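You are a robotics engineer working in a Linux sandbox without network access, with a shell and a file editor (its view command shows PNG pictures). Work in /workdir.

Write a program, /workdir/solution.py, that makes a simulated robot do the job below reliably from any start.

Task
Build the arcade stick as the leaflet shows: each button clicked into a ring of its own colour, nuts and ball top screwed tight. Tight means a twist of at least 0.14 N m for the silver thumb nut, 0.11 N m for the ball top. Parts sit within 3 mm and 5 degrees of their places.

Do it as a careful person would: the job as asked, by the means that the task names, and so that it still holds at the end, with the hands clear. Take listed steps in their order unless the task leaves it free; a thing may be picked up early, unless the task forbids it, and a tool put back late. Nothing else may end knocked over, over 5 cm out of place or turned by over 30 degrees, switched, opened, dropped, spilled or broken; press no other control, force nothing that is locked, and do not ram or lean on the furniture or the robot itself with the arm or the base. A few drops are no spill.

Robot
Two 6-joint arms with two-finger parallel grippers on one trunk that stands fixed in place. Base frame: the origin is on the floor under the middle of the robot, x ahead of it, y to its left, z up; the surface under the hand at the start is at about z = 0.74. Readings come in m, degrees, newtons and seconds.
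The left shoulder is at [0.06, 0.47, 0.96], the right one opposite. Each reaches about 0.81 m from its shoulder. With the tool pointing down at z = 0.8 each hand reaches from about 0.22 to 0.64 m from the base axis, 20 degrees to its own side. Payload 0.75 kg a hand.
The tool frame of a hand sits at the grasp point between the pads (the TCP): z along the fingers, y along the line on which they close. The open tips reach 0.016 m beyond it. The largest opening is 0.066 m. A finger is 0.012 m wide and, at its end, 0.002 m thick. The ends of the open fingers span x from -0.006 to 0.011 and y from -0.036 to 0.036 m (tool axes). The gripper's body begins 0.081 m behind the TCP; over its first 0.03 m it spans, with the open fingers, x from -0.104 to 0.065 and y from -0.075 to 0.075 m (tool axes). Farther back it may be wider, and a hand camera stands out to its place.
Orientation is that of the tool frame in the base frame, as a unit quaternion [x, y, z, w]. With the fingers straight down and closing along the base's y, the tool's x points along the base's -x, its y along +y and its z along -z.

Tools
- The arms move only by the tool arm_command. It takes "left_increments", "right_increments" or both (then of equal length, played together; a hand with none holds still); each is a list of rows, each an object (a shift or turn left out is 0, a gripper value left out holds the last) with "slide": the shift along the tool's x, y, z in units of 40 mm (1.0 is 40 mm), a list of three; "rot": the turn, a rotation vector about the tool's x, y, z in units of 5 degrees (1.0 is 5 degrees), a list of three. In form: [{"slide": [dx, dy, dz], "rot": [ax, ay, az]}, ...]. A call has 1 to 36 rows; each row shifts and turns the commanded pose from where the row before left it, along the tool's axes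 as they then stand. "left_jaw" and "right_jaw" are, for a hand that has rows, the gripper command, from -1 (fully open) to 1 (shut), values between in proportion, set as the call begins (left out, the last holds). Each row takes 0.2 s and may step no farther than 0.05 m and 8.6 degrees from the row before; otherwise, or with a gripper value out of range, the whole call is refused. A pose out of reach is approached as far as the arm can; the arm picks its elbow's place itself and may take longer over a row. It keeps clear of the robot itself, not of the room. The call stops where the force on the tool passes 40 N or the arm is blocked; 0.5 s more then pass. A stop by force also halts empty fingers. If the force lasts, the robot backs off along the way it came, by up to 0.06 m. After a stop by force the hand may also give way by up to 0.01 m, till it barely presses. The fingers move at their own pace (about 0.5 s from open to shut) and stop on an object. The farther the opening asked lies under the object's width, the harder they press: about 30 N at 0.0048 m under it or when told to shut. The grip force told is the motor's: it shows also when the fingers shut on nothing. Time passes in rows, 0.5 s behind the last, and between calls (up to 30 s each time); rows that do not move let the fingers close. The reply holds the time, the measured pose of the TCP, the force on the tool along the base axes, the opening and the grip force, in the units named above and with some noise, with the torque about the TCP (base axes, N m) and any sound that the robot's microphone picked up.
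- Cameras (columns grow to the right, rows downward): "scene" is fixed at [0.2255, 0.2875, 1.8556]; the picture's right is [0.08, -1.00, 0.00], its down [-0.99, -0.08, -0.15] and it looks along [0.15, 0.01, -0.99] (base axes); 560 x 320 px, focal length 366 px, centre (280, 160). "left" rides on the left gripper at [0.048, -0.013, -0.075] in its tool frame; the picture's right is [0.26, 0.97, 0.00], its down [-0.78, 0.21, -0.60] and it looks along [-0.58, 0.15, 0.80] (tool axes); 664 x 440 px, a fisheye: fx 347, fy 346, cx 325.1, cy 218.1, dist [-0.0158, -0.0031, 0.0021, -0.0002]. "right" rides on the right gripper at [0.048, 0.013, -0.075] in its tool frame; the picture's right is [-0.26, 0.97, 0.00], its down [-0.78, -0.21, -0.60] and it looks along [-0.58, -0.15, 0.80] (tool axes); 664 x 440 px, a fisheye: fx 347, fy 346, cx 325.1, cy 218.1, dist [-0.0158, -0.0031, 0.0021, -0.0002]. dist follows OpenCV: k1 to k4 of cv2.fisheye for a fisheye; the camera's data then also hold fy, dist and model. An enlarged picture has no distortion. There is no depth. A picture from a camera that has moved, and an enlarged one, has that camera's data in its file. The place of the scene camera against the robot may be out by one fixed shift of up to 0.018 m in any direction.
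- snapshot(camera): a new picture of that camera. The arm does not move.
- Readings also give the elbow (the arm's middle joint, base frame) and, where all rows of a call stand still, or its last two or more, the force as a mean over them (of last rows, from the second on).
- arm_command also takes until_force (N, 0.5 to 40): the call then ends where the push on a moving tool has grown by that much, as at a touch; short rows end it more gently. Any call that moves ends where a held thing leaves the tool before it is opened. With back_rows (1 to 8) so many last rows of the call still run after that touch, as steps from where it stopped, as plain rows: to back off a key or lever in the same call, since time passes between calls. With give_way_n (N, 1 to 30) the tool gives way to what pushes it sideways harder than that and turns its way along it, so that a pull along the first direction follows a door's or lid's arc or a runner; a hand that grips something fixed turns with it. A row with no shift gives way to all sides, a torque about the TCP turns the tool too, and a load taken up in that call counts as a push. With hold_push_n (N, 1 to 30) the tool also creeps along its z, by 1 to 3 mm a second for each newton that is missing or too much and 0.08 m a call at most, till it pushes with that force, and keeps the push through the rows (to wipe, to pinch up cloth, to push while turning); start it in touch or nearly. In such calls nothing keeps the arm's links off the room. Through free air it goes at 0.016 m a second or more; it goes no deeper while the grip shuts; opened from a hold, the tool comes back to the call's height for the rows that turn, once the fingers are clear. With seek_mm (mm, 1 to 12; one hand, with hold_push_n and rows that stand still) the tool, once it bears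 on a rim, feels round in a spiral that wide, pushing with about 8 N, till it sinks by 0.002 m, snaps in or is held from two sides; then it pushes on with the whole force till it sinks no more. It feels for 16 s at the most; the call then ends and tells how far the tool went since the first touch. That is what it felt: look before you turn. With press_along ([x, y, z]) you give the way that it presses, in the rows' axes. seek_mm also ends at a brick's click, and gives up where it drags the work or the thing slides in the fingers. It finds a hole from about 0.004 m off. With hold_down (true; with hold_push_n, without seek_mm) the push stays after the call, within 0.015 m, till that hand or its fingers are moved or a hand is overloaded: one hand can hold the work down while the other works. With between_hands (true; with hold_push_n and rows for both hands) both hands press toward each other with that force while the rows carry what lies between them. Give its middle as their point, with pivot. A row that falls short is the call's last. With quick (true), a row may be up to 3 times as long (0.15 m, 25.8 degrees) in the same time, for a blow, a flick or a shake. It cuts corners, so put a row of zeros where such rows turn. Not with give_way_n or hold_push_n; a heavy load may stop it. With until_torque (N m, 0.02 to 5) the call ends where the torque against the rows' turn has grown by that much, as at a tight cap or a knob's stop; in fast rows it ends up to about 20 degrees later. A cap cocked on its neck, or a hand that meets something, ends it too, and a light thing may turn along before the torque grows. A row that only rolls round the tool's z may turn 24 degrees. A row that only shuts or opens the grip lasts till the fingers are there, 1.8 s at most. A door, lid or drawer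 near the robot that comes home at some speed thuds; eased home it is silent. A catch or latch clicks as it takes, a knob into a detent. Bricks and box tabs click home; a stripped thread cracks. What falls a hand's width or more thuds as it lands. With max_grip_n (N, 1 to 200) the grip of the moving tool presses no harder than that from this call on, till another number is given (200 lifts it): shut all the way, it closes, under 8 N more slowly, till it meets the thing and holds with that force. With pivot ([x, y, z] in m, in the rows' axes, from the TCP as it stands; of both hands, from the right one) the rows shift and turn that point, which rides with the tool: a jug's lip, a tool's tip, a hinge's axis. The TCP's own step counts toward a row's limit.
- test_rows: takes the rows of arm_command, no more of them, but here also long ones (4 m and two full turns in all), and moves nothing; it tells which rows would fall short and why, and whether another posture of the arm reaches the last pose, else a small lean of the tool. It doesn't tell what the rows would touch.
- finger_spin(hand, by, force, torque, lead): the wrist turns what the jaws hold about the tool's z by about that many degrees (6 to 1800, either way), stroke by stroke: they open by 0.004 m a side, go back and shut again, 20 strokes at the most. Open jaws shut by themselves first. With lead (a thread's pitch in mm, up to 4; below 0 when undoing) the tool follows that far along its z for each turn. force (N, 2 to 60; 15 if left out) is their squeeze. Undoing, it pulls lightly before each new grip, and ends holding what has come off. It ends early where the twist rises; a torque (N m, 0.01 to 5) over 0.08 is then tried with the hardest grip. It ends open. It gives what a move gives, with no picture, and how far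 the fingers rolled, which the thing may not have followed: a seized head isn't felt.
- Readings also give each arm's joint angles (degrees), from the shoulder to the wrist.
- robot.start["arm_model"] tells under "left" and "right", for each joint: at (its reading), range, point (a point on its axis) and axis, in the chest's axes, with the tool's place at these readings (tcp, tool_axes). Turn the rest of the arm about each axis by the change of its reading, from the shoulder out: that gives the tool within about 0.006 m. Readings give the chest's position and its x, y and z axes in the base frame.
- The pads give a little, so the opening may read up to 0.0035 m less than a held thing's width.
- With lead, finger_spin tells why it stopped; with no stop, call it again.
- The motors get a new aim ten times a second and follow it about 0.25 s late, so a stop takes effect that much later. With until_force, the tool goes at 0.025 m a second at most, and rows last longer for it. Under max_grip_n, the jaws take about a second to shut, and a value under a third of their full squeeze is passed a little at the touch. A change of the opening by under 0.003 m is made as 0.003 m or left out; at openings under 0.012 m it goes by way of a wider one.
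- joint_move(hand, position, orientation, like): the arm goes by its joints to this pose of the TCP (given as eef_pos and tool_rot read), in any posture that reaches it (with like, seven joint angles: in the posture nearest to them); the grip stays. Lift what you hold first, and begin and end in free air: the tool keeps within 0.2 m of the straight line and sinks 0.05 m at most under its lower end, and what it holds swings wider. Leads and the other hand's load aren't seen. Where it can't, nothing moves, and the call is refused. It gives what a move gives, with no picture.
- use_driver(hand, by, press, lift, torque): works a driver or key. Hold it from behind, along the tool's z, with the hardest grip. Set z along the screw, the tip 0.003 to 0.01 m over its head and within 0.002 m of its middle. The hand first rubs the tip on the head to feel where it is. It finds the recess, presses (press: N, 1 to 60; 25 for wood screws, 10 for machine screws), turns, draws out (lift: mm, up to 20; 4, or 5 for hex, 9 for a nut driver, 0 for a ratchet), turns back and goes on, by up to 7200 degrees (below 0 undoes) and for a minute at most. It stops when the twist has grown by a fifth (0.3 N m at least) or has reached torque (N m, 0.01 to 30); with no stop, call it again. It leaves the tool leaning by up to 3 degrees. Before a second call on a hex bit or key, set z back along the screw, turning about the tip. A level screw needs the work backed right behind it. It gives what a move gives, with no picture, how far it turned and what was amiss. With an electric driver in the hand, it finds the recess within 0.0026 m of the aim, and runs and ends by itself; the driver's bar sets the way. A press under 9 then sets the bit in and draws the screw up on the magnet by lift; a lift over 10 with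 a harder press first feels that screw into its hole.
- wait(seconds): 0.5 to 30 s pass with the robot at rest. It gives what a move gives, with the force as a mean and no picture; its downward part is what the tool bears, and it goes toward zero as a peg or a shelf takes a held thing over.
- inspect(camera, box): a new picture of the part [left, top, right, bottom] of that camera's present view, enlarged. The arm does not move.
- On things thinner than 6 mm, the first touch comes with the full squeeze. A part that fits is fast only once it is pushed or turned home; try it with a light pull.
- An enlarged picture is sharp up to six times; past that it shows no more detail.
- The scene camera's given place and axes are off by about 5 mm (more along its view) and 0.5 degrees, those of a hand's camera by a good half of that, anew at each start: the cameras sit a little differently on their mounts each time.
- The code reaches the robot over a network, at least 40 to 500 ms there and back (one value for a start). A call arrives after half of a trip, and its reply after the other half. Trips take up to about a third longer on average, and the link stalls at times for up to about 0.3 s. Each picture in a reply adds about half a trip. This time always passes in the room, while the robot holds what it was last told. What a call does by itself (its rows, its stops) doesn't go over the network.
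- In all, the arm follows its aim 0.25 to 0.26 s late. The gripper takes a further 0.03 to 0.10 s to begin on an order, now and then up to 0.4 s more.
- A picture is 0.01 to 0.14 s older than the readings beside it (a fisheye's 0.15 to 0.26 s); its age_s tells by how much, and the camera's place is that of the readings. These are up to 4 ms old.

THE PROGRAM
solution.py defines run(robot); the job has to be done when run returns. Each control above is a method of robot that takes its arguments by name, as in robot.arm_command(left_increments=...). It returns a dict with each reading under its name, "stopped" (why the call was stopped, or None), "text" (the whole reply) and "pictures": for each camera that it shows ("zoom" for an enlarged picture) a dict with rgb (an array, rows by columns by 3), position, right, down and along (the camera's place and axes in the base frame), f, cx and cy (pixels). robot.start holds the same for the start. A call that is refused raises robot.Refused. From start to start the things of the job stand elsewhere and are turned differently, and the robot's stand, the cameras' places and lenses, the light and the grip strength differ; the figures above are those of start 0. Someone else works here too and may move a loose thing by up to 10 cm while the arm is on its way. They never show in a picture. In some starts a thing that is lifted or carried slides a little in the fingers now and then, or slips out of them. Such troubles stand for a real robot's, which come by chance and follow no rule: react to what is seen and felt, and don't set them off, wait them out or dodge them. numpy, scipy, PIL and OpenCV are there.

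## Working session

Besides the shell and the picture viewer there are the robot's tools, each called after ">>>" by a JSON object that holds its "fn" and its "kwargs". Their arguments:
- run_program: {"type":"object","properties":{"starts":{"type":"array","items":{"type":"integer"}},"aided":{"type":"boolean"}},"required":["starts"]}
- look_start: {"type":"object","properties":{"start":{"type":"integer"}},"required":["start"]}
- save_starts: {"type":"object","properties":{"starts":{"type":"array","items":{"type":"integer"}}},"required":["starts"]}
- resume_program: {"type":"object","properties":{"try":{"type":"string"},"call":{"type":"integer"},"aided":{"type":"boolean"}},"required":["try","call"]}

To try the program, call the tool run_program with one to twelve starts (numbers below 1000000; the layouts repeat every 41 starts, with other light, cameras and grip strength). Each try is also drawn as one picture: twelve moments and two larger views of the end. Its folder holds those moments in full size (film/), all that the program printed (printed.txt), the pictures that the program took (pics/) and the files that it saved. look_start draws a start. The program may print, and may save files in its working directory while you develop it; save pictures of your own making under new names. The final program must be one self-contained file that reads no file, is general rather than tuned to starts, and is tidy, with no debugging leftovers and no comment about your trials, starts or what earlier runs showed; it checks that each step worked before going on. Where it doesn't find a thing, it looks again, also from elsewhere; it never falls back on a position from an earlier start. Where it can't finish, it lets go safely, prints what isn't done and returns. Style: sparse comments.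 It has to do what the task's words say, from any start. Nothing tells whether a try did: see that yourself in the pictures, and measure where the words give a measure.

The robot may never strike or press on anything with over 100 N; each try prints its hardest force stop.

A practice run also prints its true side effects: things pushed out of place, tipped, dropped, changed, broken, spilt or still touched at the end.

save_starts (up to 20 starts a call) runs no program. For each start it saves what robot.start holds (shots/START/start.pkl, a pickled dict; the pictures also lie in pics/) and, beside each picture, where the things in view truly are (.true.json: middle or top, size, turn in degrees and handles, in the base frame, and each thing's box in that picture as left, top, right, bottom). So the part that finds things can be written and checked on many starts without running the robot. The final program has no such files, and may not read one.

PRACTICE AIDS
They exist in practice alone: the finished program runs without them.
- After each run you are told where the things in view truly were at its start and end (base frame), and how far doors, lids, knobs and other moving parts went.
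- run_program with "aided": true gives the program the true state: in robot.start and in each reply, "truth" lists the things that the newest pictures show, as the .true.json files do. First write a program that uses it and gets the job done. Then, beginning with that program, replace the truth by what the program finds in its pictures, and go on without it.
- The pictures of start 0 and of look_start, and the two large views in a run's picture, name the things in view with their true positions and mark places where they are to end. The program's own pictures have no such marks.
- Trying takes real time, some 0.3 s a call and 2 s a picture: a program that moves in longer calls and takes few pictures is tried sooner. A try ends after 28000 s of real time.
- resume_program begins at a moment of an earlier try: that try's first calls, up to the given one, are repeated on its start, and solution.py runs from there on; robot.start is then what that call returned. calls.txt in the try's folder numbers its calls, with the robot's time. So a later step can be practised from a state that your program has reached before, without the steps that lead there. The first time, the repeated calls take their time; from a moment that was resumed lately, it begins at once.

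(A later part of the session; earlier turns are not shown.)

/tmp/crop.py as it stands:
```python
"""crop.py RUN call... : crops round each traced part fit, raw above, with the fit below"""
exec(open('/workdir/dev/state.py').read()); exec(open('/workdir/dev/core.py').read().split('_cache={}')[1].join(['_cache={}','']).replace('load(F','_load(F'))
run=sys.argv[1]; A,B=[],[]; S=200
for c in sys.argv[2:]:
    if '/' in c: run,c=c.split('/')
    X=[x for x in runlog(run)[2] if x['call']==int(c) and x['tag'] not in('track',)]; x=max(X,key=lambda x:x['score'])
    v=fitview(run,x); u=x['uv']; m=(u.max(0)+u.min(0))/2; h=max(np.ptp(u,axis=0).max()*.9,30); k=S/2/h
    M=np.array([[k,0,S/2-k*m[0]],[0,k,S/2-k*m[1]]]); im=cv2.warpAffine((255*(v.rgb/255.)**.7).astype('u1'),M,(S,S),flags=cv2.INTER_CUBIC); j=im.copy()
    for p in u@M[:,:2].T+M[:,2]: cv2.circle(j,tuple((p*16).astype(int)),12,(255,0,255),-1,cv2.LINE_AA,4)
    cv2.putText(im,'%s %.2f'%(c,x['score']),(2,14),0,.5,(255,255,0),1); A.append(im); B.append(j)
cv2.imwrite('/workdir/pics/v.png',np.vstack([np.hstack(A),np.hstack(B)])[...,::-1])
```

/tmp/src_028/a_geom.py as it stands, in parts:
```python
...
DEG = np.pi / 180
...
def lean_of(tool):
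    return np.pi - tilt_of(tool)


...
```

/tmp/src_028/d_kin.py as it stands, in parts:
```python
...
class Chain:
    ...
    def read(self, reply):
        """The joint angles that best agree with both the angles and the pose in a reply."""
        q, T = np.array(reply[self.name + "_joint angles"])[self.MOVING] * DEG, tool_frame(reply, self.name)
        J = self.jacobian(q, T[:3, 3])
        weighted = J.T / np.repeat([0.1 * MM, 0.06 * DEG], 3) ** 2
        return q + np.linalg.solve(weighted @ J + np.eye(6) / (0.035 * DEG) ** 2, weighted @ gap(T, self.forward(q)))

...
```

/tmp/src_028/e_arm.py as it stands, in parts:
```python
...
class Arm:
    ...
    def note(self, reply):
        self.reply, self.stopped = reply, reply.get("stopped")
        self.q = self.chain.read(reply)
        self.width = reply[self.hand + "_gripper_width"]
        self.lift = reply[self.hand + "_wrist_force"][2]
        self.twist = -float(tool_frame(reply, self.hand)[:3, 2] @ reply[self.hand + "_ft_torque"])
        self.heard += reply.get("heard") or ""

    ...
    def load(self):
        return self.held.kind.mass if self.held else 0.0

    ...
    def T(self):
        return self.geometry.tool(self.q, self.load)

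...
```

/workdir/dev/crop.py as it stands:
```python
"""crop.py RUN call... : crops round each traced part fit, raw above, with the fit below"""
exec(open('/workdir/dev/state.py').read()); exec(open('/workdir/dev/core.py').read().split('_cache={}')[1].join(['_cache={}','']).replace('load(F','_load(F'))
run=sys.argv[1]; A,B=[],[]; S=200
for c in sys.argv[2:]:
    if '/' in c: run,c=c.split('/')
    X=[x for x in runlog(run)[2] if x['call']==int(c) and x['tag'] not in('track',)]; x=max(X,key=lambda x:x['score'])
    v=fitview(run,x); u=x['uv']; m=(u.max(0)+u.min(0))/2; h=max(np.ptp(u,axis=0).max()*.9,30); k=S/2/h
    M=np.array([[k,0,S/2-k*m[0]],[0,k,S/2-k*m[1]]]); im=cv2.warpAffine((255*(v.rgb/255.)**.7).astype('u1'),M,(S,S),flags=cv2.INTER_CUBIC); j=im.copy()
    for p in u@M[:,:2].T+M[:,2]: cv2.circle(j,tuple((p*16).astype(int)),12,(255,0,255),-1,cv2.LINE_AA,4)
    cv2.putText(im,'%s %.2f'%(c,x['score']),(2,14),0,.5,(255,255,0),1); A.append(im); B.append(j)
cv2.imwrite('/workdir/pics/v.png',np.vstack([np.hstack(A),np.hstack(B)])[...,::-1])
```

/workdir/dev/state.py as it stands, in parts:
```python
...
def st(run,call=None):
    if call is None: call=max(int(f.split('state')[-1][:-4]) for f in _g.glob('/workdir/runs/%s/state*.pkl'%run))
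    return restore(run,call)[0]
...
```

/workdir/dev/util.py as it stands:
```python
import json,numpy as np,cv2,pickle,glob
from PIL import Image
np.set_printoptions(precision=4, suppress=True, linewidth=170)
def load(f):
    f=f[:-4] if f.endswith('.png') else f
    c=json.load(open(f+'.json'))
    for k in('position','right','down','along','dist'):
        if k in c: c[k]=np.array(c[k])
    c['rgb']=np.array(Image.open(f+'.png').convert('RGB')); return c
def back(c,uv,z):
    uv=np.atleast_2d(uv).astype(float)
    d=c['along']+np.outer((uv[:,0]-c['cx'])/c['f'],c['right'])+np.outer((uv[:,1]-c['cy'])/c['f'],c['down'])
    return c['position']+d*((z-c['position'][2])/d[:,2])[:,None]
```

View /workdir/pics/v.png

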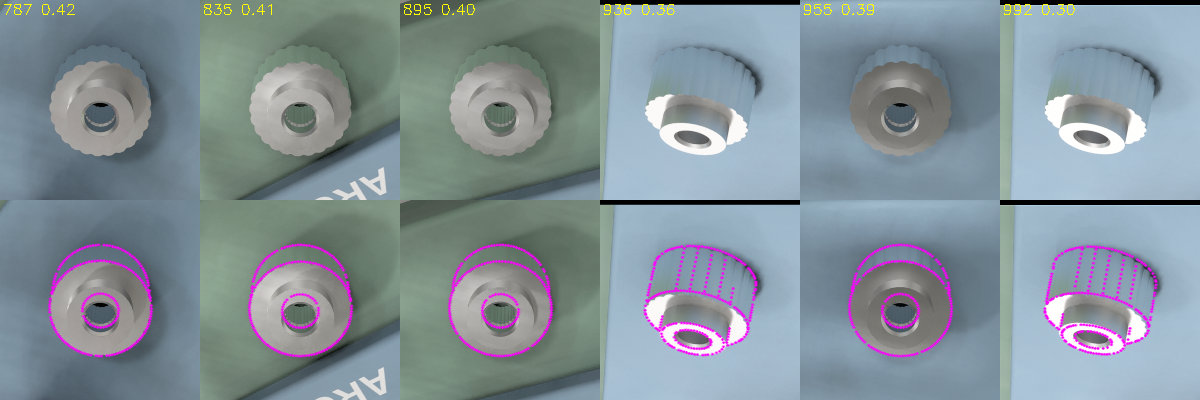

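```bash
cd /workdir; cat > dev/calls.py <<'E'
"""calls.py RUN a b: true-ish tool poses of the calls a..b"""
exec(open('/workdir/dev/state.py').read())
run,a0,b0=sys.argv[1],int(sys.argv[2]),int(sys.argv[3]); L=pickle.load(open('/workdir/runs/%s/log.pkl'%run,'rb')); b=st(run)
for i in range(a0-1,b0):
    n,k,r,p=L[i]
    for a in b.arms:
        if a.hand+'_increments' in k:
            a.note(r); print(i+1,a.hand[0],len(k[a.hand+'_increments']),a.T[:3,3].round(3),'lean %.0f'%(lean_of(a.T)/DEG),(a.q/DEG).round().astype(int),np.round(r[a.hand+'_wrist_force']).astype(int),'%.1f'%(a.width*1e3),'STOP'*bool(r.get('stopped')))
E
python3 dev/calls.py 028_start14 1320 1350 | cut -c1-110; grep -a "^1347" runs/028_start14/log.txt | cut -c1-220;  awk '$1>=574 && $1<=582' runs/028_start19/log.txt | cut -c1-100 | head; python3 dev/crop.py 028_start14 1318 1327 1329 1335
```

```text
1320 r 10 [ 0.541 -0.144  0.796] lean 40 [ 35  39  94 -25   5  32] [ 2  2 -2] 52.0 
1321 r 5 [ 0.555 -0.137  0.778] lean 40 [ 35  44  89 -27   6  34] [-3 -3  1] 52.0 
1322 r 2 [ 0.56  -0.133  0.771] lean 40 [ 35  46  87 -21   5  28] [-2 -1  1] 52.0 
1323 r 3 [ 0.564 -0.134  0.772] lean 40 [ 35  46  87 -21   5  28] [-1 -1  0] 38.7 
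1324 r 2 [ 0.558 -0.126  0.781] lean 34 [ 33  46  82  18  17 -13] [ 0 -5 -2] 39.0 
1325 r 1 [ 0.557 -0.119  0.79 ] lean 32 [35 45 78  6 22  4] [-1 -1  0] 38.7 
1326 r 1 [ 0.567 -0.136  0.799] lean 29 [35 45 75 -5 28 12] [-1 -1  0] 38.7 
1328 r 21 [0.433 0.146 0.86 ] lean 39 [59 63 32  2 43  1] [2 2 1] 38.7 
1332 r 1 [0.433 0.145 0.858] lean 39 [59 63 32  2 43  1] [ 2  2 -1] 38.7 
1333 r 4 [0.434 0.145 0.878] lean 40 [59 62 32  2 44  1] [ 0  2 -2] 38.7 
1334 r 18 [ 0.483 -0.148  0.783] lean 37 [ 37  35 105  11   1  -8] [-1 -1  1] 38.7 
1336 r 36 [ 0.499 -0.157  0.776] lean 38 [ 36  37 103 -28   0 -42] [ 2 -3 11] 38.7 
1337 r 10 [ 0.484 -0.15   0.766] lean 36 [ 37  37 104   1   0   3] [1 0 2] 38.7 
1338 r 36 [ 0.495 -0.156  0.775] lean 38 [ 37  36 104 -77   1 -33] [ 4  0 14] 37.4 
1339 r 15 [ 0.497 -0.167  0.769] lean 37 [ 36  37 104 -52   1  57] [ 5 -2 11] 29.4 
1340 r 36 [ 0.48  -0.143  0.764] lean 39 [  39   38  105 -120    2    6] [ 0 -1  9] 2.1 
1341 r 15 [ 0.489 -0.153  0.769] lean 38 [ 38  37 105 -87   2  90] [-1 -5 16] 2.1 
1342 r 36 [ 0.478 -0.138  0.76 ] lean 39 [  39   38  106 -165    2   -6] [-4 -3 11] 2.1 
1343 r 23 [ 0.492 -0.147  0.768] lean 39 [  38   38  104 -109    2  113] [ 1 -3 13] 2.1 
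1344 r 36 [ 0.477 -0.143  0.763] lean 38 [  39   38  106 -142    1   50] [-1  0  3] 2.1 
1345 r 13 [ 0.486 -0.151  0.768] lean 38 [  38   37  106 -114    1  118] [3 0 9] 2.1 
1346 r 36 [ 0.485 -0.14   0.763] lean 40 [  39   38  105 -145    2   76] [ 3  2 10] 2.1 
1347 r 10 [ 0.492 -0.146  0.767] lean 40 [  38   38  104 -130    1  125] [ 2  0 11] 2.1 
1348 r 36 [ 0.481 -0.147  0.764] lean 38 [  38   38  106 -135    1   58] [1 2 4] 2.1 
1349 r 11 [ 0.489 -0.157  0.768] lean 38 [ 37  37 105 -99   0 103] [2 0 7] 2.1 
1350 r 36 [ 0.483 -0.144  0.76 ] lean 39 [  38   38  105 -170    2   24] [-6 -1 15] 2.1 
1347 2040s    > arm_command {'right hand out of reach, approached as far as the arm can': 'row 9 (row 9: joint 4 at its end (1 is at the shoulder); short by 0.0 m and 8.0 degrees)'}
 574  801s measure nut 0.45/235 [ 0.5  1.2 -3.9  3.   4.5  3.6] pic574
 578  807s grasp [ 0.2 -0.7  0.5 -0.2 -0.1  0.4] opening 0.0332 lift 0.6
 579  808s width 0.0203
 581  810s grip nut 0.33/183 [ 0.8  0.3  0.5  0.6 -2.  -1. ] pic581
 582  813s    > arm_command {'stopped': 'stopped in row 8 (right hand): the held thing left the tool
 582  813s TROUBLE <run_path>.Trouble: the right arm was stopped on its way: stopped in row 8 (right
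```

```bash
cd /workdir; grep -a "route washer" runs/02[68]_*/log.txt | sed 's/runs.//; s/log.txt://; s/route washer//' | cut -c1-120; grep -a -n "TROUBLE\|stopped" runs/028_start13/log.txt | grep -v trying | cut -c1-150
```

```text
026_start1/1162 1632s  left [  0. -10.   0.] [0.577 0.132 0.754] [0.444 0.409 0.806] 2.267
026_start11/1510 2177s  right [  0. -20.   0.] [ 0.567 -0.073  0.758] [0.32  0.071 0.747] relay 49 12.36
026_start11/1532 2216s  left [0. 0. 0.] [0.321 0.07  0.747] [0.441 0.2   0.809] 6.021
026_start12/1297 1986s  right [  0. -40.   0.] [ 0.566 -0.124  0.757] [0.437 0.151 0.809] 10.5
026_start13/1814 2156s  right [  0. -10.   0.] [ 0.577 -0.121  0.758] [0.33  0.034 0.747] relay 49 11.77
026_start13/1834 2184s  left [0. 0. 0.] [0.33  0.035 0.747] [0.449 0.156 0.809] 6.006
026_start18/1222 1702s  left [  0. -30.   0.] [0.621 0.078 0.758] [0.491 0.355 0.808] 5.646
026_start2/1188 1499s  left [  0. -20.   0.] [0.571 0.078 0.757] [0.443 0.356 0.808] 3.335
026_start3/1329 1838s  right [  0. -10.   0.] [ 0.572 -0.121  0.759] [ 0.261 -0.002  0.74 ] relay 49 11.54
026_start3/1350 1870s  left [0. 0. 0.] [ 0.262 -0.003  0.74 ] [0.442 0.155 0.81 ] 6
026_start8/1232 1711s  right [  0. -10.   0.] [ 0.522 -0.076  0.758] [ 0.3   -0.041  0.747] relay 49 10.65
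026_start8/1249 1739s  left [0. 0. 0.] [ 0.301 -0.041  0.747] [0.392 0.203 0.809] 6.001
028_start10/1102 1838s  left [  0. -20.   0.] [0.572 0.076 0.758] [0.44  0.355 0.809] 3.403
028_start13/1309 1703s  right [  0. -10.   0.] [ 0.577 -0.121  0.758] [ 0.274 -0.002  0.739] relay 49 11.73
028_start13/1333 1734s  left [0. 0. 0.] [ 0.275 -0.001  0.739] [0.446 0.156 0.809] 6
028_start13/1349 1759s  left [0. 0. 0.] [ 0.274 -0.002  0.739] [0.447 0.156 0.809] 6.005
028_start13/1369 1785s  left [0. 0. 0.] [ 0.274 -0.002  0.739] [0.447 0.156 0.809] 6.006
028_start14/1316 1939s  right [  0. -40.   0.] [ 0.567 -0.132  0.757] [0.438 0.147 0.809] 10.03
028_start14/1360 2091s  right [0. 0. 0.] [ 0.495 -0.153  0.747] [ 0.321 -0.081  0.747] relay 49 28.61
028_start15/1197 1649s  left [  0. -20.   0.] [0.572 0.079 0.757] [0.443 0.356 0.808] 3.341
028_start16/1104 1606s  left [  0. -20.   0.] [0.578 0.078 0.754] [0.443 0.356 0.805] 3.584
028_start17/1134 1678s  left [  0. -20.   0.] [0.569 0.074 0.756] [0.442 0.354 0.808] 3.341
028_start4/1186 1484s  right [  0. -10.   0.] [ 0.576 -0.12   0.759] [ 0.264 -0.003  0.74 ] relay 49 11.71
028_start4/1209 1514s  left [0. 0. 0.] [ 0.265 -0.002  0.74 ] [0.444 0.157 0.81 ] 6
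028_start5/1192 1439s  left [  0. -20.   0.] [0.574 0.082 0.758] [0.442 0.357 0.809] 3.342
028_start6/1290 1990s  right [  0. -30.   0.] [ 0.568 -0.022  0.758] [ 0.322 -0.     0.747] relay 49 14
028_start6/1313 2028s  left [0. 0. 0.] [0.323 0.003 0.747] [0.438 0.255 0.809] 6
028_start6/1433 2177s  left [0. 0. 0.] [ 0.321 -0.001  0.747] [0.438 0.255 0.809] 6
028_start7/1197 1515s  left [  0. -20.   0.] [0.518 0.028 0.757] [0.389 0.305 0.808] 3.344
028_start9/1322 2188s  right [  0. -30.   0.] [ 0.574 -0.032  0.758] [ 0.328 -0.006  0.747] relay 49 14
028_start9/1343 2227s  left [0. 0. 0.] [ 0.329 -0.004  0.747] [0.448 0.247 0.809] 6
505: 741  981s    > arm_command {'stopped': 'stopped in row 1 (right hand): the force on the tool passed its limit at 43 N (the readings are from afte
508: 744  983s TROUBLE <run_path>.Trouble: something is in the fingers' way at the nut
523: 766 1018s TROUBLE <run_path>.Trouble: something is in the fingers' way at the nut
862:1343 1751s    > arm_command {'stopped': 'stopped in row 2 (left hand): the force on the tool passed its limit at 45 N (the readings are from after
864:1343 1751s TROUBLE <run_path>.Trouble: the left arm was stopped: stopped in row 2 (left hand): the force on the tool passed its limit at 45 N (the
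868:1357 1771s    > arm_command {'stopped': 'stopped in row 1 (left hand): the force on the tool passed its limit at 44 N (the readings are from after
869:1360 1774s    > arm_command {'stopped': 'stopped in row 1 (left hand): the force on the tool passed its limit at 49 N (the readings are from after
870:1363 1777s    > arm_command {'stopped': 'stopped in row 4 (left hand): the force on the tool passed its limit at 41 N (the readings are from after
873:1363 1777s TROUBLE <run_path>.Trouble: something is in the fingers' way at the washer
```

```bash
cd /workdir; wc -l src/*.py; cat dev/build.sh
```

```text
   130 src/a_geom.py
   363 src/b_view.py
   197 src/c_models.py
   190 src/d_kin.py
   239 src/e_arm.py
   266 src/f_bench.py
   248 src/g_find.py
   348 src/h_handle.py
   290 src/i_build.py
    12 src/z_main.py
  2283 total
#!/bin/bash
# build.sh [test file]: concatenates src (and a dev test) into solution.py
cd /workdir; cat src/[a-y]_*.py > solution.py
if [ -n "$1" ]; then cat dev/logged.py "$1" >> solution.py; else cat src/z_*.py >> solution.py; fi
python3 -m py_compile solution.py && wc -l solution.py
```

```bash
cd /workdir; cat src/d_kin.py src/e_arm.py
```

```text
# ---------------------------------------------------------------- kinematics

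class Chain:
    """The six joints of one arm: shoulder yaw and pitch, elbow, and a spherical wrist."""

    MOVING = [0, 1, 3, 4, 5, 6]

    def __init__(self, start, hand):
        model = start["arm_model"][hand]
        points, moving = np.array(model["point"]), self.MOVING
        self.name = hand
        self.side = np.sign(model["axis"][0][2])
        self.shoulder = points[1] + start["chest position"]
        self.limits = np.array(model["range"])[moving] * DEG
        q = np.array(model["at"])[moving] * DEG
        upper = (rot_z(self.side * q[0]) @ rot_y(q[1])).T @ (points[3] - points[1])
        self.upper = upper * [1, 0, 1]
        self.fore = norm(points[5] - points[3])
        self.hand = norm(model["tcp"] - points[5])

    def links(self, q):
        """The tool's frame, and a point on and the direction of each joint's axis."""
        s = self.side
        R1 = rot_z(s * q[0])
        elbow = self.shoulder + R1 @ rot_y(q[1]) @ self.upper
        R3 = R1 @ rot_y(q[1] + q[2])
        wrist = elbow + self.fore * R3[:, 2]
        R5 = R3 @ rot_z(s * q[3]) @ rot_y(q[4])
        points = np.array([self.shoulder, self.shoulder, elbow, wrist, wrist, wrist])
        axes = np.array([s * UP, R1[:, 1], R1[:, 1], s * R3[:, 2], R5[:, 1], s * R5[:, 2]])
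        return frame(wrist + self.hand * R5[:, 2], R5 @ rot_z(s * q[5])), points, axes

    def forward(self, q):
        return self.links(q)[0]

    def jacobian(self, q, point):
        _, points, axes = self.links(q)
        return np.vstack([np.cross(axes, point - points).T, axes.T])

    def read(self, reply):
        """The joint angles that best agree with both the angles and the pose in a reply."""
        q, T = np.array(reply[self.name + "_joint angles"])[self.MOVING] * DEG, tool_frame(reply, self.name)
        J = self.jacobian(q, T[:3, 3])
        weighted = J.T / np.repeat([0.1 * MM, 0.06 * DEG], 3) ** 2
        return q + np.linalg.solve(weighted @ J + np.eye(6) / (0.035 * DEG) ** 2, weighted @ gap(T, self.forward(q)))

    def gravity(self, q, load=0.0):
        """Rough torques that the links' weight and a load in kg put on the joints."""
        T, points, axes = self.links(q)
        middles = np.array([points[1] + points[2], points[2] + points[3], points[3] + T[:3, 3], 2 * T[:3, 3]]) / 2
        masses = np.array([0.8, 0.9, 0.9, load]) * (np.arange(4) >= np.array([0, 0, 1, 1, 2, 2])[:, None])
        moments = masses @ middles - masses.sum(1)[:, None] * points
        return 9.81 * (axes[:, 1] * moments[:, 0] - axes[:, 0] * moments[:, 1])

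    def inverse(self, T, spare=0.0):
        """Elbow-up joint angles for a pose; None where less than `spare` of the reach would be left."""
        d = T[:3, 3] - self.hand * T[:3, 2] - self.shoulder
        a, b, c = norm(self.upper), self.fore, norm(d)
        if spare and not 0.1 < c < a + b - spare:
            return None
        c = min(c, a + b - 1e-6)
        bend = np.arctan2(self.upper[0], self.upper[2])
        yaw = np.arctan2(d[1], d[0])
        pitch = np.arctan2(np.hypot(d[0], d[1]), d[2]) - np.arccos((a * a + c * c - b * b) / (2 * a * c)) - bend
        elbow = np.arccos((c * c - a * a - b * b) / (2 * a * b)) + bend
        W = (rot_z(yaw) @ rot_y(pitch + elbow)).T @ T[:3, :3]
        q = np.array([self.side * yaw, pitch, elbow, self.side * np.arctan2(W[1, 2], W[0, 2]),
                      np.arccos(np.clip(W[2, 2], -1, 1)), self.side * np.arctan2(W[2, 1], -W[2, 0])])
        return q

    def between(self, q0, q1, shares):
        """Joint angles along a way that keeps the tool's height and its distance from the shoulder even."""
        ends = []
        for q in (q0, q1):
            T = self.forward(q)
            d = T[:3, 3] - self.shoulder
            azimuth = np.arctan2(d[1], d[0])
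            ends.append(np.r_[azimuth, np.hypot(d[0], d[1]), d[2], rot_z(-azimuth) @ T[:3, 2], q[5]])
        way = []
        for share in shares:
            azimuth, radius, height, *axis, roll = ends[0] + share * (ends[1] - ends[0])
            R = rot_z(azimuth)
            T = frame(self.shoulder + R @ [radius, 0, height], R @ swing(-UP, unit(axis)) @ DOWN)
            way.append(np.r_[self.inverse(T)[:5], roll])
        return way

    def allows(self, q, spare):
        margin = 2 * DEG + spare * 3
        return bool(np.all((q > self.limits[:, 0] + margin) & (q < self.limits[:, 1] - margin)))


class Landmark:
    """A thing at rest whose place T is estimated along with the arms' errors."""

    def __init__(self, T, covariance):
        self.T, self.prior, self.stiffness = T, T, np.linalg.inv(covariance)


class Geometry:
    """Where an arm's tool and camera truly are for given joint readings."""

    SPREAD = np.r_[3 * MM, 3 * MM, 3 * MM, np.array([0.5, 0.5, 0.1]) * DEG,
                   np.array([2, 1.5, 1.5, 4, 2, 2]) * DEG,
                   np.array([0.001, 0.08, 0.1, 0.4, 0.3, 0.001]) * DEG,
                   4 * MM, 4 * MM, 4 * MM, np.full(3, 0.3 * DEG)]

    def __init__(self, chain, mount):
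        self.chain, self.given_mount = chain, mount
        self.set(np.zeros(24))

    def set(self, errors):
        self.errors = errors
        self.base = nudged(frame(self.chain.shoulder), errors[:6]) @ frame(-self.chain.shoulder)
        self.mount = nudged(self.given_mount, errors[18:])

    def true_joints(self, q, load):
        return q + self.errors[6:12] + self.errors[12:18] * self.chain.gravity(q, load)

    def tool(self, q, load=0.0):
        return self.base @ self.chain.forward(self.true_joints(q, load))

    def joints(self, T, load=0.0, spare=0.002):
        """The readings at which the tool is truly at T, or None."""
        q = self.chain.inverse(inv(self.base) @ T, spare)
        if q is not None:
            q = 2 * q - self.true_joints(q - self.errors[6:12], load) - self.errors[6:12]
            return q if self.chain.allows(q, spare) else None

    def slopes(self, q, load, point):
        """How a place that is seen at a point shifts and turns with each error."""
        T, points, axes = self.chain.links(self.true_joints(q, load))

        def turns(directions, origins):
            return np.vstack([np.cross(directions, point - origins).T, directions.T])

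        joints, shifts = turns(axes, points), np.eye(6)[:, :3]
        return np.hstack([shifts, turns(np.eye(3), points[0]), joints, joints * self.chain.gravity(q, load),
                          shifts @ T[:3, :3], turns(T[:3, :3].T, apply(T, self.mount[:3, 3]))])


class Calibration:
    """Least squares over all sightings for both arms' errors and the landmarks' places."""

    FLOOR = spread(*[0.25 * MM] * 3, *[0.08 * DEG] * 3)

    def __init__(self, geometries):
        self.geometries, self.landmarks, self.sightings = list(geometries), [], []
        self.covariance = np.diag(np.tile(Geometry.SPREAD, 2) ** 2)

    def add(self, geometry, view, fit, landmark=None):
        """Takes in a fit of a landmark or, without one, of the hand's own fingers."""
        floor = self.FLOOR * (1.0 if landmark else 0.1)
        information = fit.information @ np.linalg.inv(np.eye(6) + floor @ fit.information)
        self.sightings.append((geometry, view.posture, inv(view.T) @ fit.T, information, landmark))
        if landmark and landmark not in self.landmarks:
            self.landmarks.append(landmark)
        for doubt in (0.0, 0.02, 0.05) if len(self.sightings) < 25 else (0.02,):
            self.improve(doubt)

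    def columns(self, geometry, landmark=None):
        own = 24 * self.geometries.index(geometry) + np.arange(24)
        return np.r_[own, 48 + 6 * self.landmarks.index(landmark) + np.arange(6)] if landmark else own

    def improve(self, doubt):
        A = block_diag(*[np.diag(Geometry.SPREAD ** -2.0)] * 2, *[mark.stiffness for mark in self.landmarks])
        b = -A @ np.concatenate([g.errors for g in self.geometries] + [gap(m.T, m.prior) for m in self.landmarks])
        for geometry, posture, seen, information, landmark in self.sightings:
            tool = geometry.tool(*posture)
            apparent = tool @ geometry.mount @ seen
            miss, J = gap(apparent, landmark.T if landmark else tool), geometry.slopes(*posture, apparent[:3, 3])
            J = np.hstack([J, -np.eye(6)]) if landmark else J * (np.arange(24) >= 18)
            weighted = J.T @ information / (1 + doubt * miss @ information @ miss)
            columns = self.columns(geometry, landmark)
            A[np.ix_(columns, columns)] += weighted @ J
            b[columns] -= weighted @ miss
        self.covariance = np.linalg.inv(A)
        step = self.covariance @ b
        for k, geometry in enumerate(self.geometries):
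            geometry.set(geometry.errors + step[24 * k:24 * k + 24])
        for landmark, change in zip(self.landmarks, step[48:].reshape(-1, 6)):
            landmark.T = nudged(landmark.T, change)

    def doubt(self, geometry, posture, point, landmark=None):
        """The covariance of where something at a point will seem to be in that hand's picture."""
        J = geometry.slopes(*posture, point)
        landmark = landmark if landmark in self.landmarks else None
        J, columns = np.hstack([J, -np.eye(6)]) if landmark else J, self.columns(geometry, landmark)
        return J @ self.covariance[np.ix_(columns, columns)] @ J.T + 4 * self.FLOOR


# ---------------------------------------------------------------- the arms

_, SHOULDER, ELBOW, _, BEND, ROLL = np.eye(6)
WRIST = np.array([0, 0, 0, 1, 1, 1])


class Trouble(Exception):
    """A step that did not work out."""


class Arm:
    """Moves one arm in true coordinates, making up for the droop and the friction of its joints."""

    DROOP = np.array([0, 0.17, 0.13, 0.1, 0.3, 0]) * DEG
    FRICTION = np.array([0.1, 0.06, 0.3, 0.11, 0.1, 0.12]) * DEG
    LOAD_FRICTION = np.array([0, 0.08, 0, 0, 0, 0]) * DEG
    OPEN = 0.066

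    def __init__(self, robot, hand):
        self.robot, self.hand = robot, hand
        self.chain = Chain(robot.start, hand)
        self.lens = robot.start["pictures"][hand]
        self.geometry = Geometry(self.chain, inv(tool_frame(robot.start, hand)) @ camera_frame(self.lens))
        self.parked = False
        self.held = self.grasp = self.grip = self.pressed = None
        self.slack, self.borne, self.heard, self.mat_tints = np.zeros(6), 0.0, "", []
        self.note(robot.start)

    def note(self, reply):
        self.reply, self.stopped = reply, reply.get("stopped")
        self.q = self.chain.read(reply)
        self.width = reply[self.hand + "_gripper_width"]
        self.lift = reply[self.hand + "_wrist_force"][2]
        self.twist = -float(tool_frame(reply, self.hand)[:3, 2] @ reply[self.hand + "_ft_torque"])
        self.heard += reply.get("heard") or ""

    @property
    def load(self):
        return self.held.kind.mass if self.held else 0.0

    @property
    def T(self):
        return self.geometry.tool(self.q, self.load)

    @property
    def empty(self):
        """Whether the fingers have closed on what they should be holding."""
        return self.width < self.grasp.width - 0.006

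    @property
    def aim(self):
        return self.q if self.pressed is None else self.pressed

    def strain(self, q, load):
        """By how many N m the shoulder's load is above what it lifts with ease."""
        return self.chain.gravity(q, load)[1] - 11.0

    def body(self, opening=0.0):
        """Points on the hand and on what it holds, in the tool's axes."""
        points = hand_points(max(self.width, opening))
        return np.vstack([points, apply(self.grip, self.held.kind.points)]) if self.held else points

    def joints(self, T):
        q = self.geometry.joints(T, self.load)
        if q is None:
            raise Trouble("a pose is out of reach")
        return q

    def spare_reach(self, T):
        wrist = T[..., :3, 3] - self.chain.hand * T[..., :3, 2]
        span = norm(self.chain.upper) + self.chain.fore
        return span - np.linalg.norm(wrist - apply(self.geometry.base, self.chain.shoulder), axis=-1)

    def within_reach(self, T):
        """T, drawn toward the shoulder as far as it has to be."""
        inward = unit((self.chain.shoulder - T[:3, 3]) * [1, 1, 0])
        return frame(T[:3, 3] + 1.3 * max(0.0, 0.004 - self.spare_reach(T)) * inward, T[:3, :3])

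    def motors(self, q, load):
        return q - self.DROOP * self.chain.gravity(q, load)

    def play(self, q):
        return self.FRICTION + self.LOAD_FRICTION * np.abs(self.chain.gravity(q, self.load))

    def lose_track(self):
        self.slack, self.pressed, self.borne = np.zeros(6), None, self.load

    def send(self, rows, opening=None, **options):
        if opening is not None:
            options[self.hand + "_jaw"] = float(np.clip(1 - 2 * opening / self.OPEN, -1, 1))
        for first in range(0, len(rows), 36):
            self.note(self.robot.arm_command(**{self.hand + "_increments": rows[first:first + 36]}, **options))
            if self.stopped:
                self.lose_track()
                return False
        return True

    def follow(self, way, rest=0, push=None, ease=False, **options):
        """Sends a row for each of the joint readings on the way; False if the call was stopped.

        With a `push` in newtons the way's end stays the aim, reached or not, and the hand bears down that much
        more. With `ease` the joints end in the middle of their play."""
        motors = self.motors(self.aim, self.borne)
        rows, aim = [], self.chain.forward(motors + self.play(motors) * self.slack)
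        limit = 2.9 if options.get("quick") else 0.97
        loads = np.linspace(self.borne, self.load - (push or 0) / 9.81, len(way) + 1)[1:]
        for q, load in zip(way, loads if push else np.full(len(way), self.load)):
            motors, before = self.motors(q, load), motors
            self.slack = np.clip(self.slack + (motors - before) / (0.03 * DEG), -1, 1) * (not ease)
            step = gap(self.chain.forward(motors + self.play(motors) * self.slack), aim)
            parts = int(max(norm(step[:3]) / 0.05, norm(step[3:]) / (8.6 * DEG)) / limit) + 1
            for _ in range(parts):
                R, aim = aim[:3, :3], nudged(aim, step / parts)
                rows.append({"slide": (step[:3] @ R / parts / 0.04).tolist(),
                             "rot": (step[3:] @ R / parts / (5 * DEG)).tolist()})
        self.pressed, self.borne, self.parked = None if push is None else way[-1], loads[-1], False
        return self.send(rows + [{"slide": [0, 0, 0]}] * rest, **options)

    def way(self, poses, stride=0.02, turn=8 * DEG, q=None):
        """Joint readings from here through the poses, with a soft start and a halt at each."""
        way, q = [], self.q if q is None else q
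        for T in poses:
            goal = self.joints(T)
            step = gap(self.chain.forward(goal), self.chain.forward(q))
            size = max(norm(step[:3]) / stride, norm(step[3:]) / turn, abs(goal[5] - q[5]) / turn)
            shares = np.r_[0.4, np.ones(int(size)), 0.4].cumsum() if size > 0.4 else np.ones(1)
            way += self.chain.between(q, goal, shares / shares[-1])[:-1] + [goal] * (1 + (size > 1))
            q = goal
        return way

    def go(self, *poses, stride=0.02, **options):
        if not self.follow(self.way(poses, stride), **options):
            raise Trouble(f"the {self.hand} arm was stopped: {self.stopped}")

    def glide(self, q, rows, **options):
        return self.follow(list(np.linspace(self.aim, q, rows + 1)[1:]), **options)

    def set_fingers(self, opening, **options):
        self.send([{"slide": [0, 0, 0]}] * 3, opening, **options)

    def slopes(self, point):
        """How a point on the tool shifts and how the tool turns about the vertical with each joint."""
        return self.chain.jacobian(self.geometry.true_joints(self.q, self.load), point)[[0, 1, 2, 5]]

    def fine_step(self, point, miss, lifter=SHOULDER):
        """The change of the shoulder's pitch, or of the elbow, and of the wrist that makes up for a small miss."""
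        step, joints = np.zeros(6), lifter + WRIST > 0
        step[joints] = np.linalg.solve(self.slopes(point)[:, joints], miss[[0, 1, 2, 5]])
        return step * (np.abs(step) > 0.08 * DEG)

    def settle(self, T, ride, across, along, radius=0.0):
        """Brings a frame that rides with the tool to T; the last bit is left to the joints that stick least."""
        for attempt in range(8):
            now = self.T @ ride
            miss = gap(T, now)
            if abs(miss[2]) > 0.008 or norm(miss[:2]) > 0.004 or norm(miss[3:5]) * max(radius, 0.07) > 0.002:
                self.go(T @ inv(ride), stride=0.012)
            elif abs(miss[2]) > along * max(1, 0.4 + 0.3 * attempt):
                self.follow([self.q + self.fine_step(now[:3, 3], miss)])
            elif norm(miss[:2]) + abs(miss[5]) * radius > across:
                self.follow([self.q + 0.85 * self.fine_step(now[:3, 3], miss * [1, 1, 0, 0, 0, 1]) * WRIST])
            else:
                return True
        return False

    def line_up(self, T, ride, across, radius):
        """Sets the wrist so that the shoulder alone can lower a frame to T; by how much it will miss."""
        for left in range(4, -1, -1):
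            now = self.T @ ride
            miss, drop = gap(T, now), self.slopes(now[:3, 3])[:, 1]
            rest = miss[[0, 1, 2, 5]] - drop * miss[2] / drop[2]
            if not left or norm(rest[:2]) + abs(rest[3]) * radius < across:
                return -rest[:2]
            self.follow([self.q + 0.85 * self.fine_step(now[:3, 3], miss) * WRIST])

    def shoulder_step(self, height):
        return SHOULDER * height / self.slopes(self.T[:3, 3])[2, 1]

    def dip(self, depth):
        """Lowers the aim by the shoulder alone."""
        return self.glide(self.aim + self.shoulder_step(-depth), 2, push=0)

    def rise(self, height):
        """Stops pressing and lifts the tool by the shoulder alone."""
        return self.follow([np.where(SHOULDER, self.q, self.aim) + self.shoulder_step(height)])

    def pull_up(self, height):
        """Lifts the tool dead straight, by the elbow and the wrist."""
        start = self.T
        for _ in range(12):
            risen = self.T[2, 3] - start[2, 3]
            if risen > height or self.q[2] < 18 * DEG:
                break
            self.follow([self.q + self.fine_step(self.T[:3, 3], gap(lifted(start, risen + 0.005), self.T), ELBOW)])

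    @property
    def roll(self):
        """The last joint's angle, clockwise as seen from the wrist."""
        return self.chain.side * self.aim[5]

    def stance(self, point, spare=0.006):
        """The most upright way in which the tool gets to a point."""
        outward = point - self.chain.shoulder
        for lean in np.arange(0, 50, 1.5) * DEG:
            R = rot_z(np.arctan2(outward[1], outward[0])) @ rot_y(-lean) @ DOWN
            if self.spare_reach(backed(frame(point, R), 0.01)) > spare:
                break
        return R

    def turn(self, angle, **options):
        """Rolls the hand by its last joint alone."""
        goal = self.aim + ROLL * self.chain.side * angle
        return self.glide(goal, int(abs(angle) / (22 * DEG)) + 1, quick=True, **options)

    def press(self, T, push, stride=0.004):
        """Goes to T or as near as it can get, and bears down."""
        way = self.way([T], stride, q=self.pressed)
        return self.follow(way + way[-1:] * int(1 + push / 8), 1, push)

    def relax(self):
        self.follow([self.q], ease=True)

    def picture(self, point=None, size=0.0):
        """A view from the hand's camera: all of it, or an enlarged square round a point."""
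        camera = self.T @ self.geometry.mount
        if point is None:
            reply = self.robot.snapshot(camera=self.hand)
        else:
            reply = self.robot.inspect(camera=self.hand, box=View(self.lens, camera).box_round(point, size))
        self.heard += reply.get("heard") or ""
        view = View(reply["pictures"][self.hand if point is None else "zoom"], camera)
        view.posture = self.q, self.load
        return view

    def tints(self, rgb):
        """Tints in this hand's pictures, against the mat's."""
        return tint(rgb) - np.median(self.mat_tints, 0)
```

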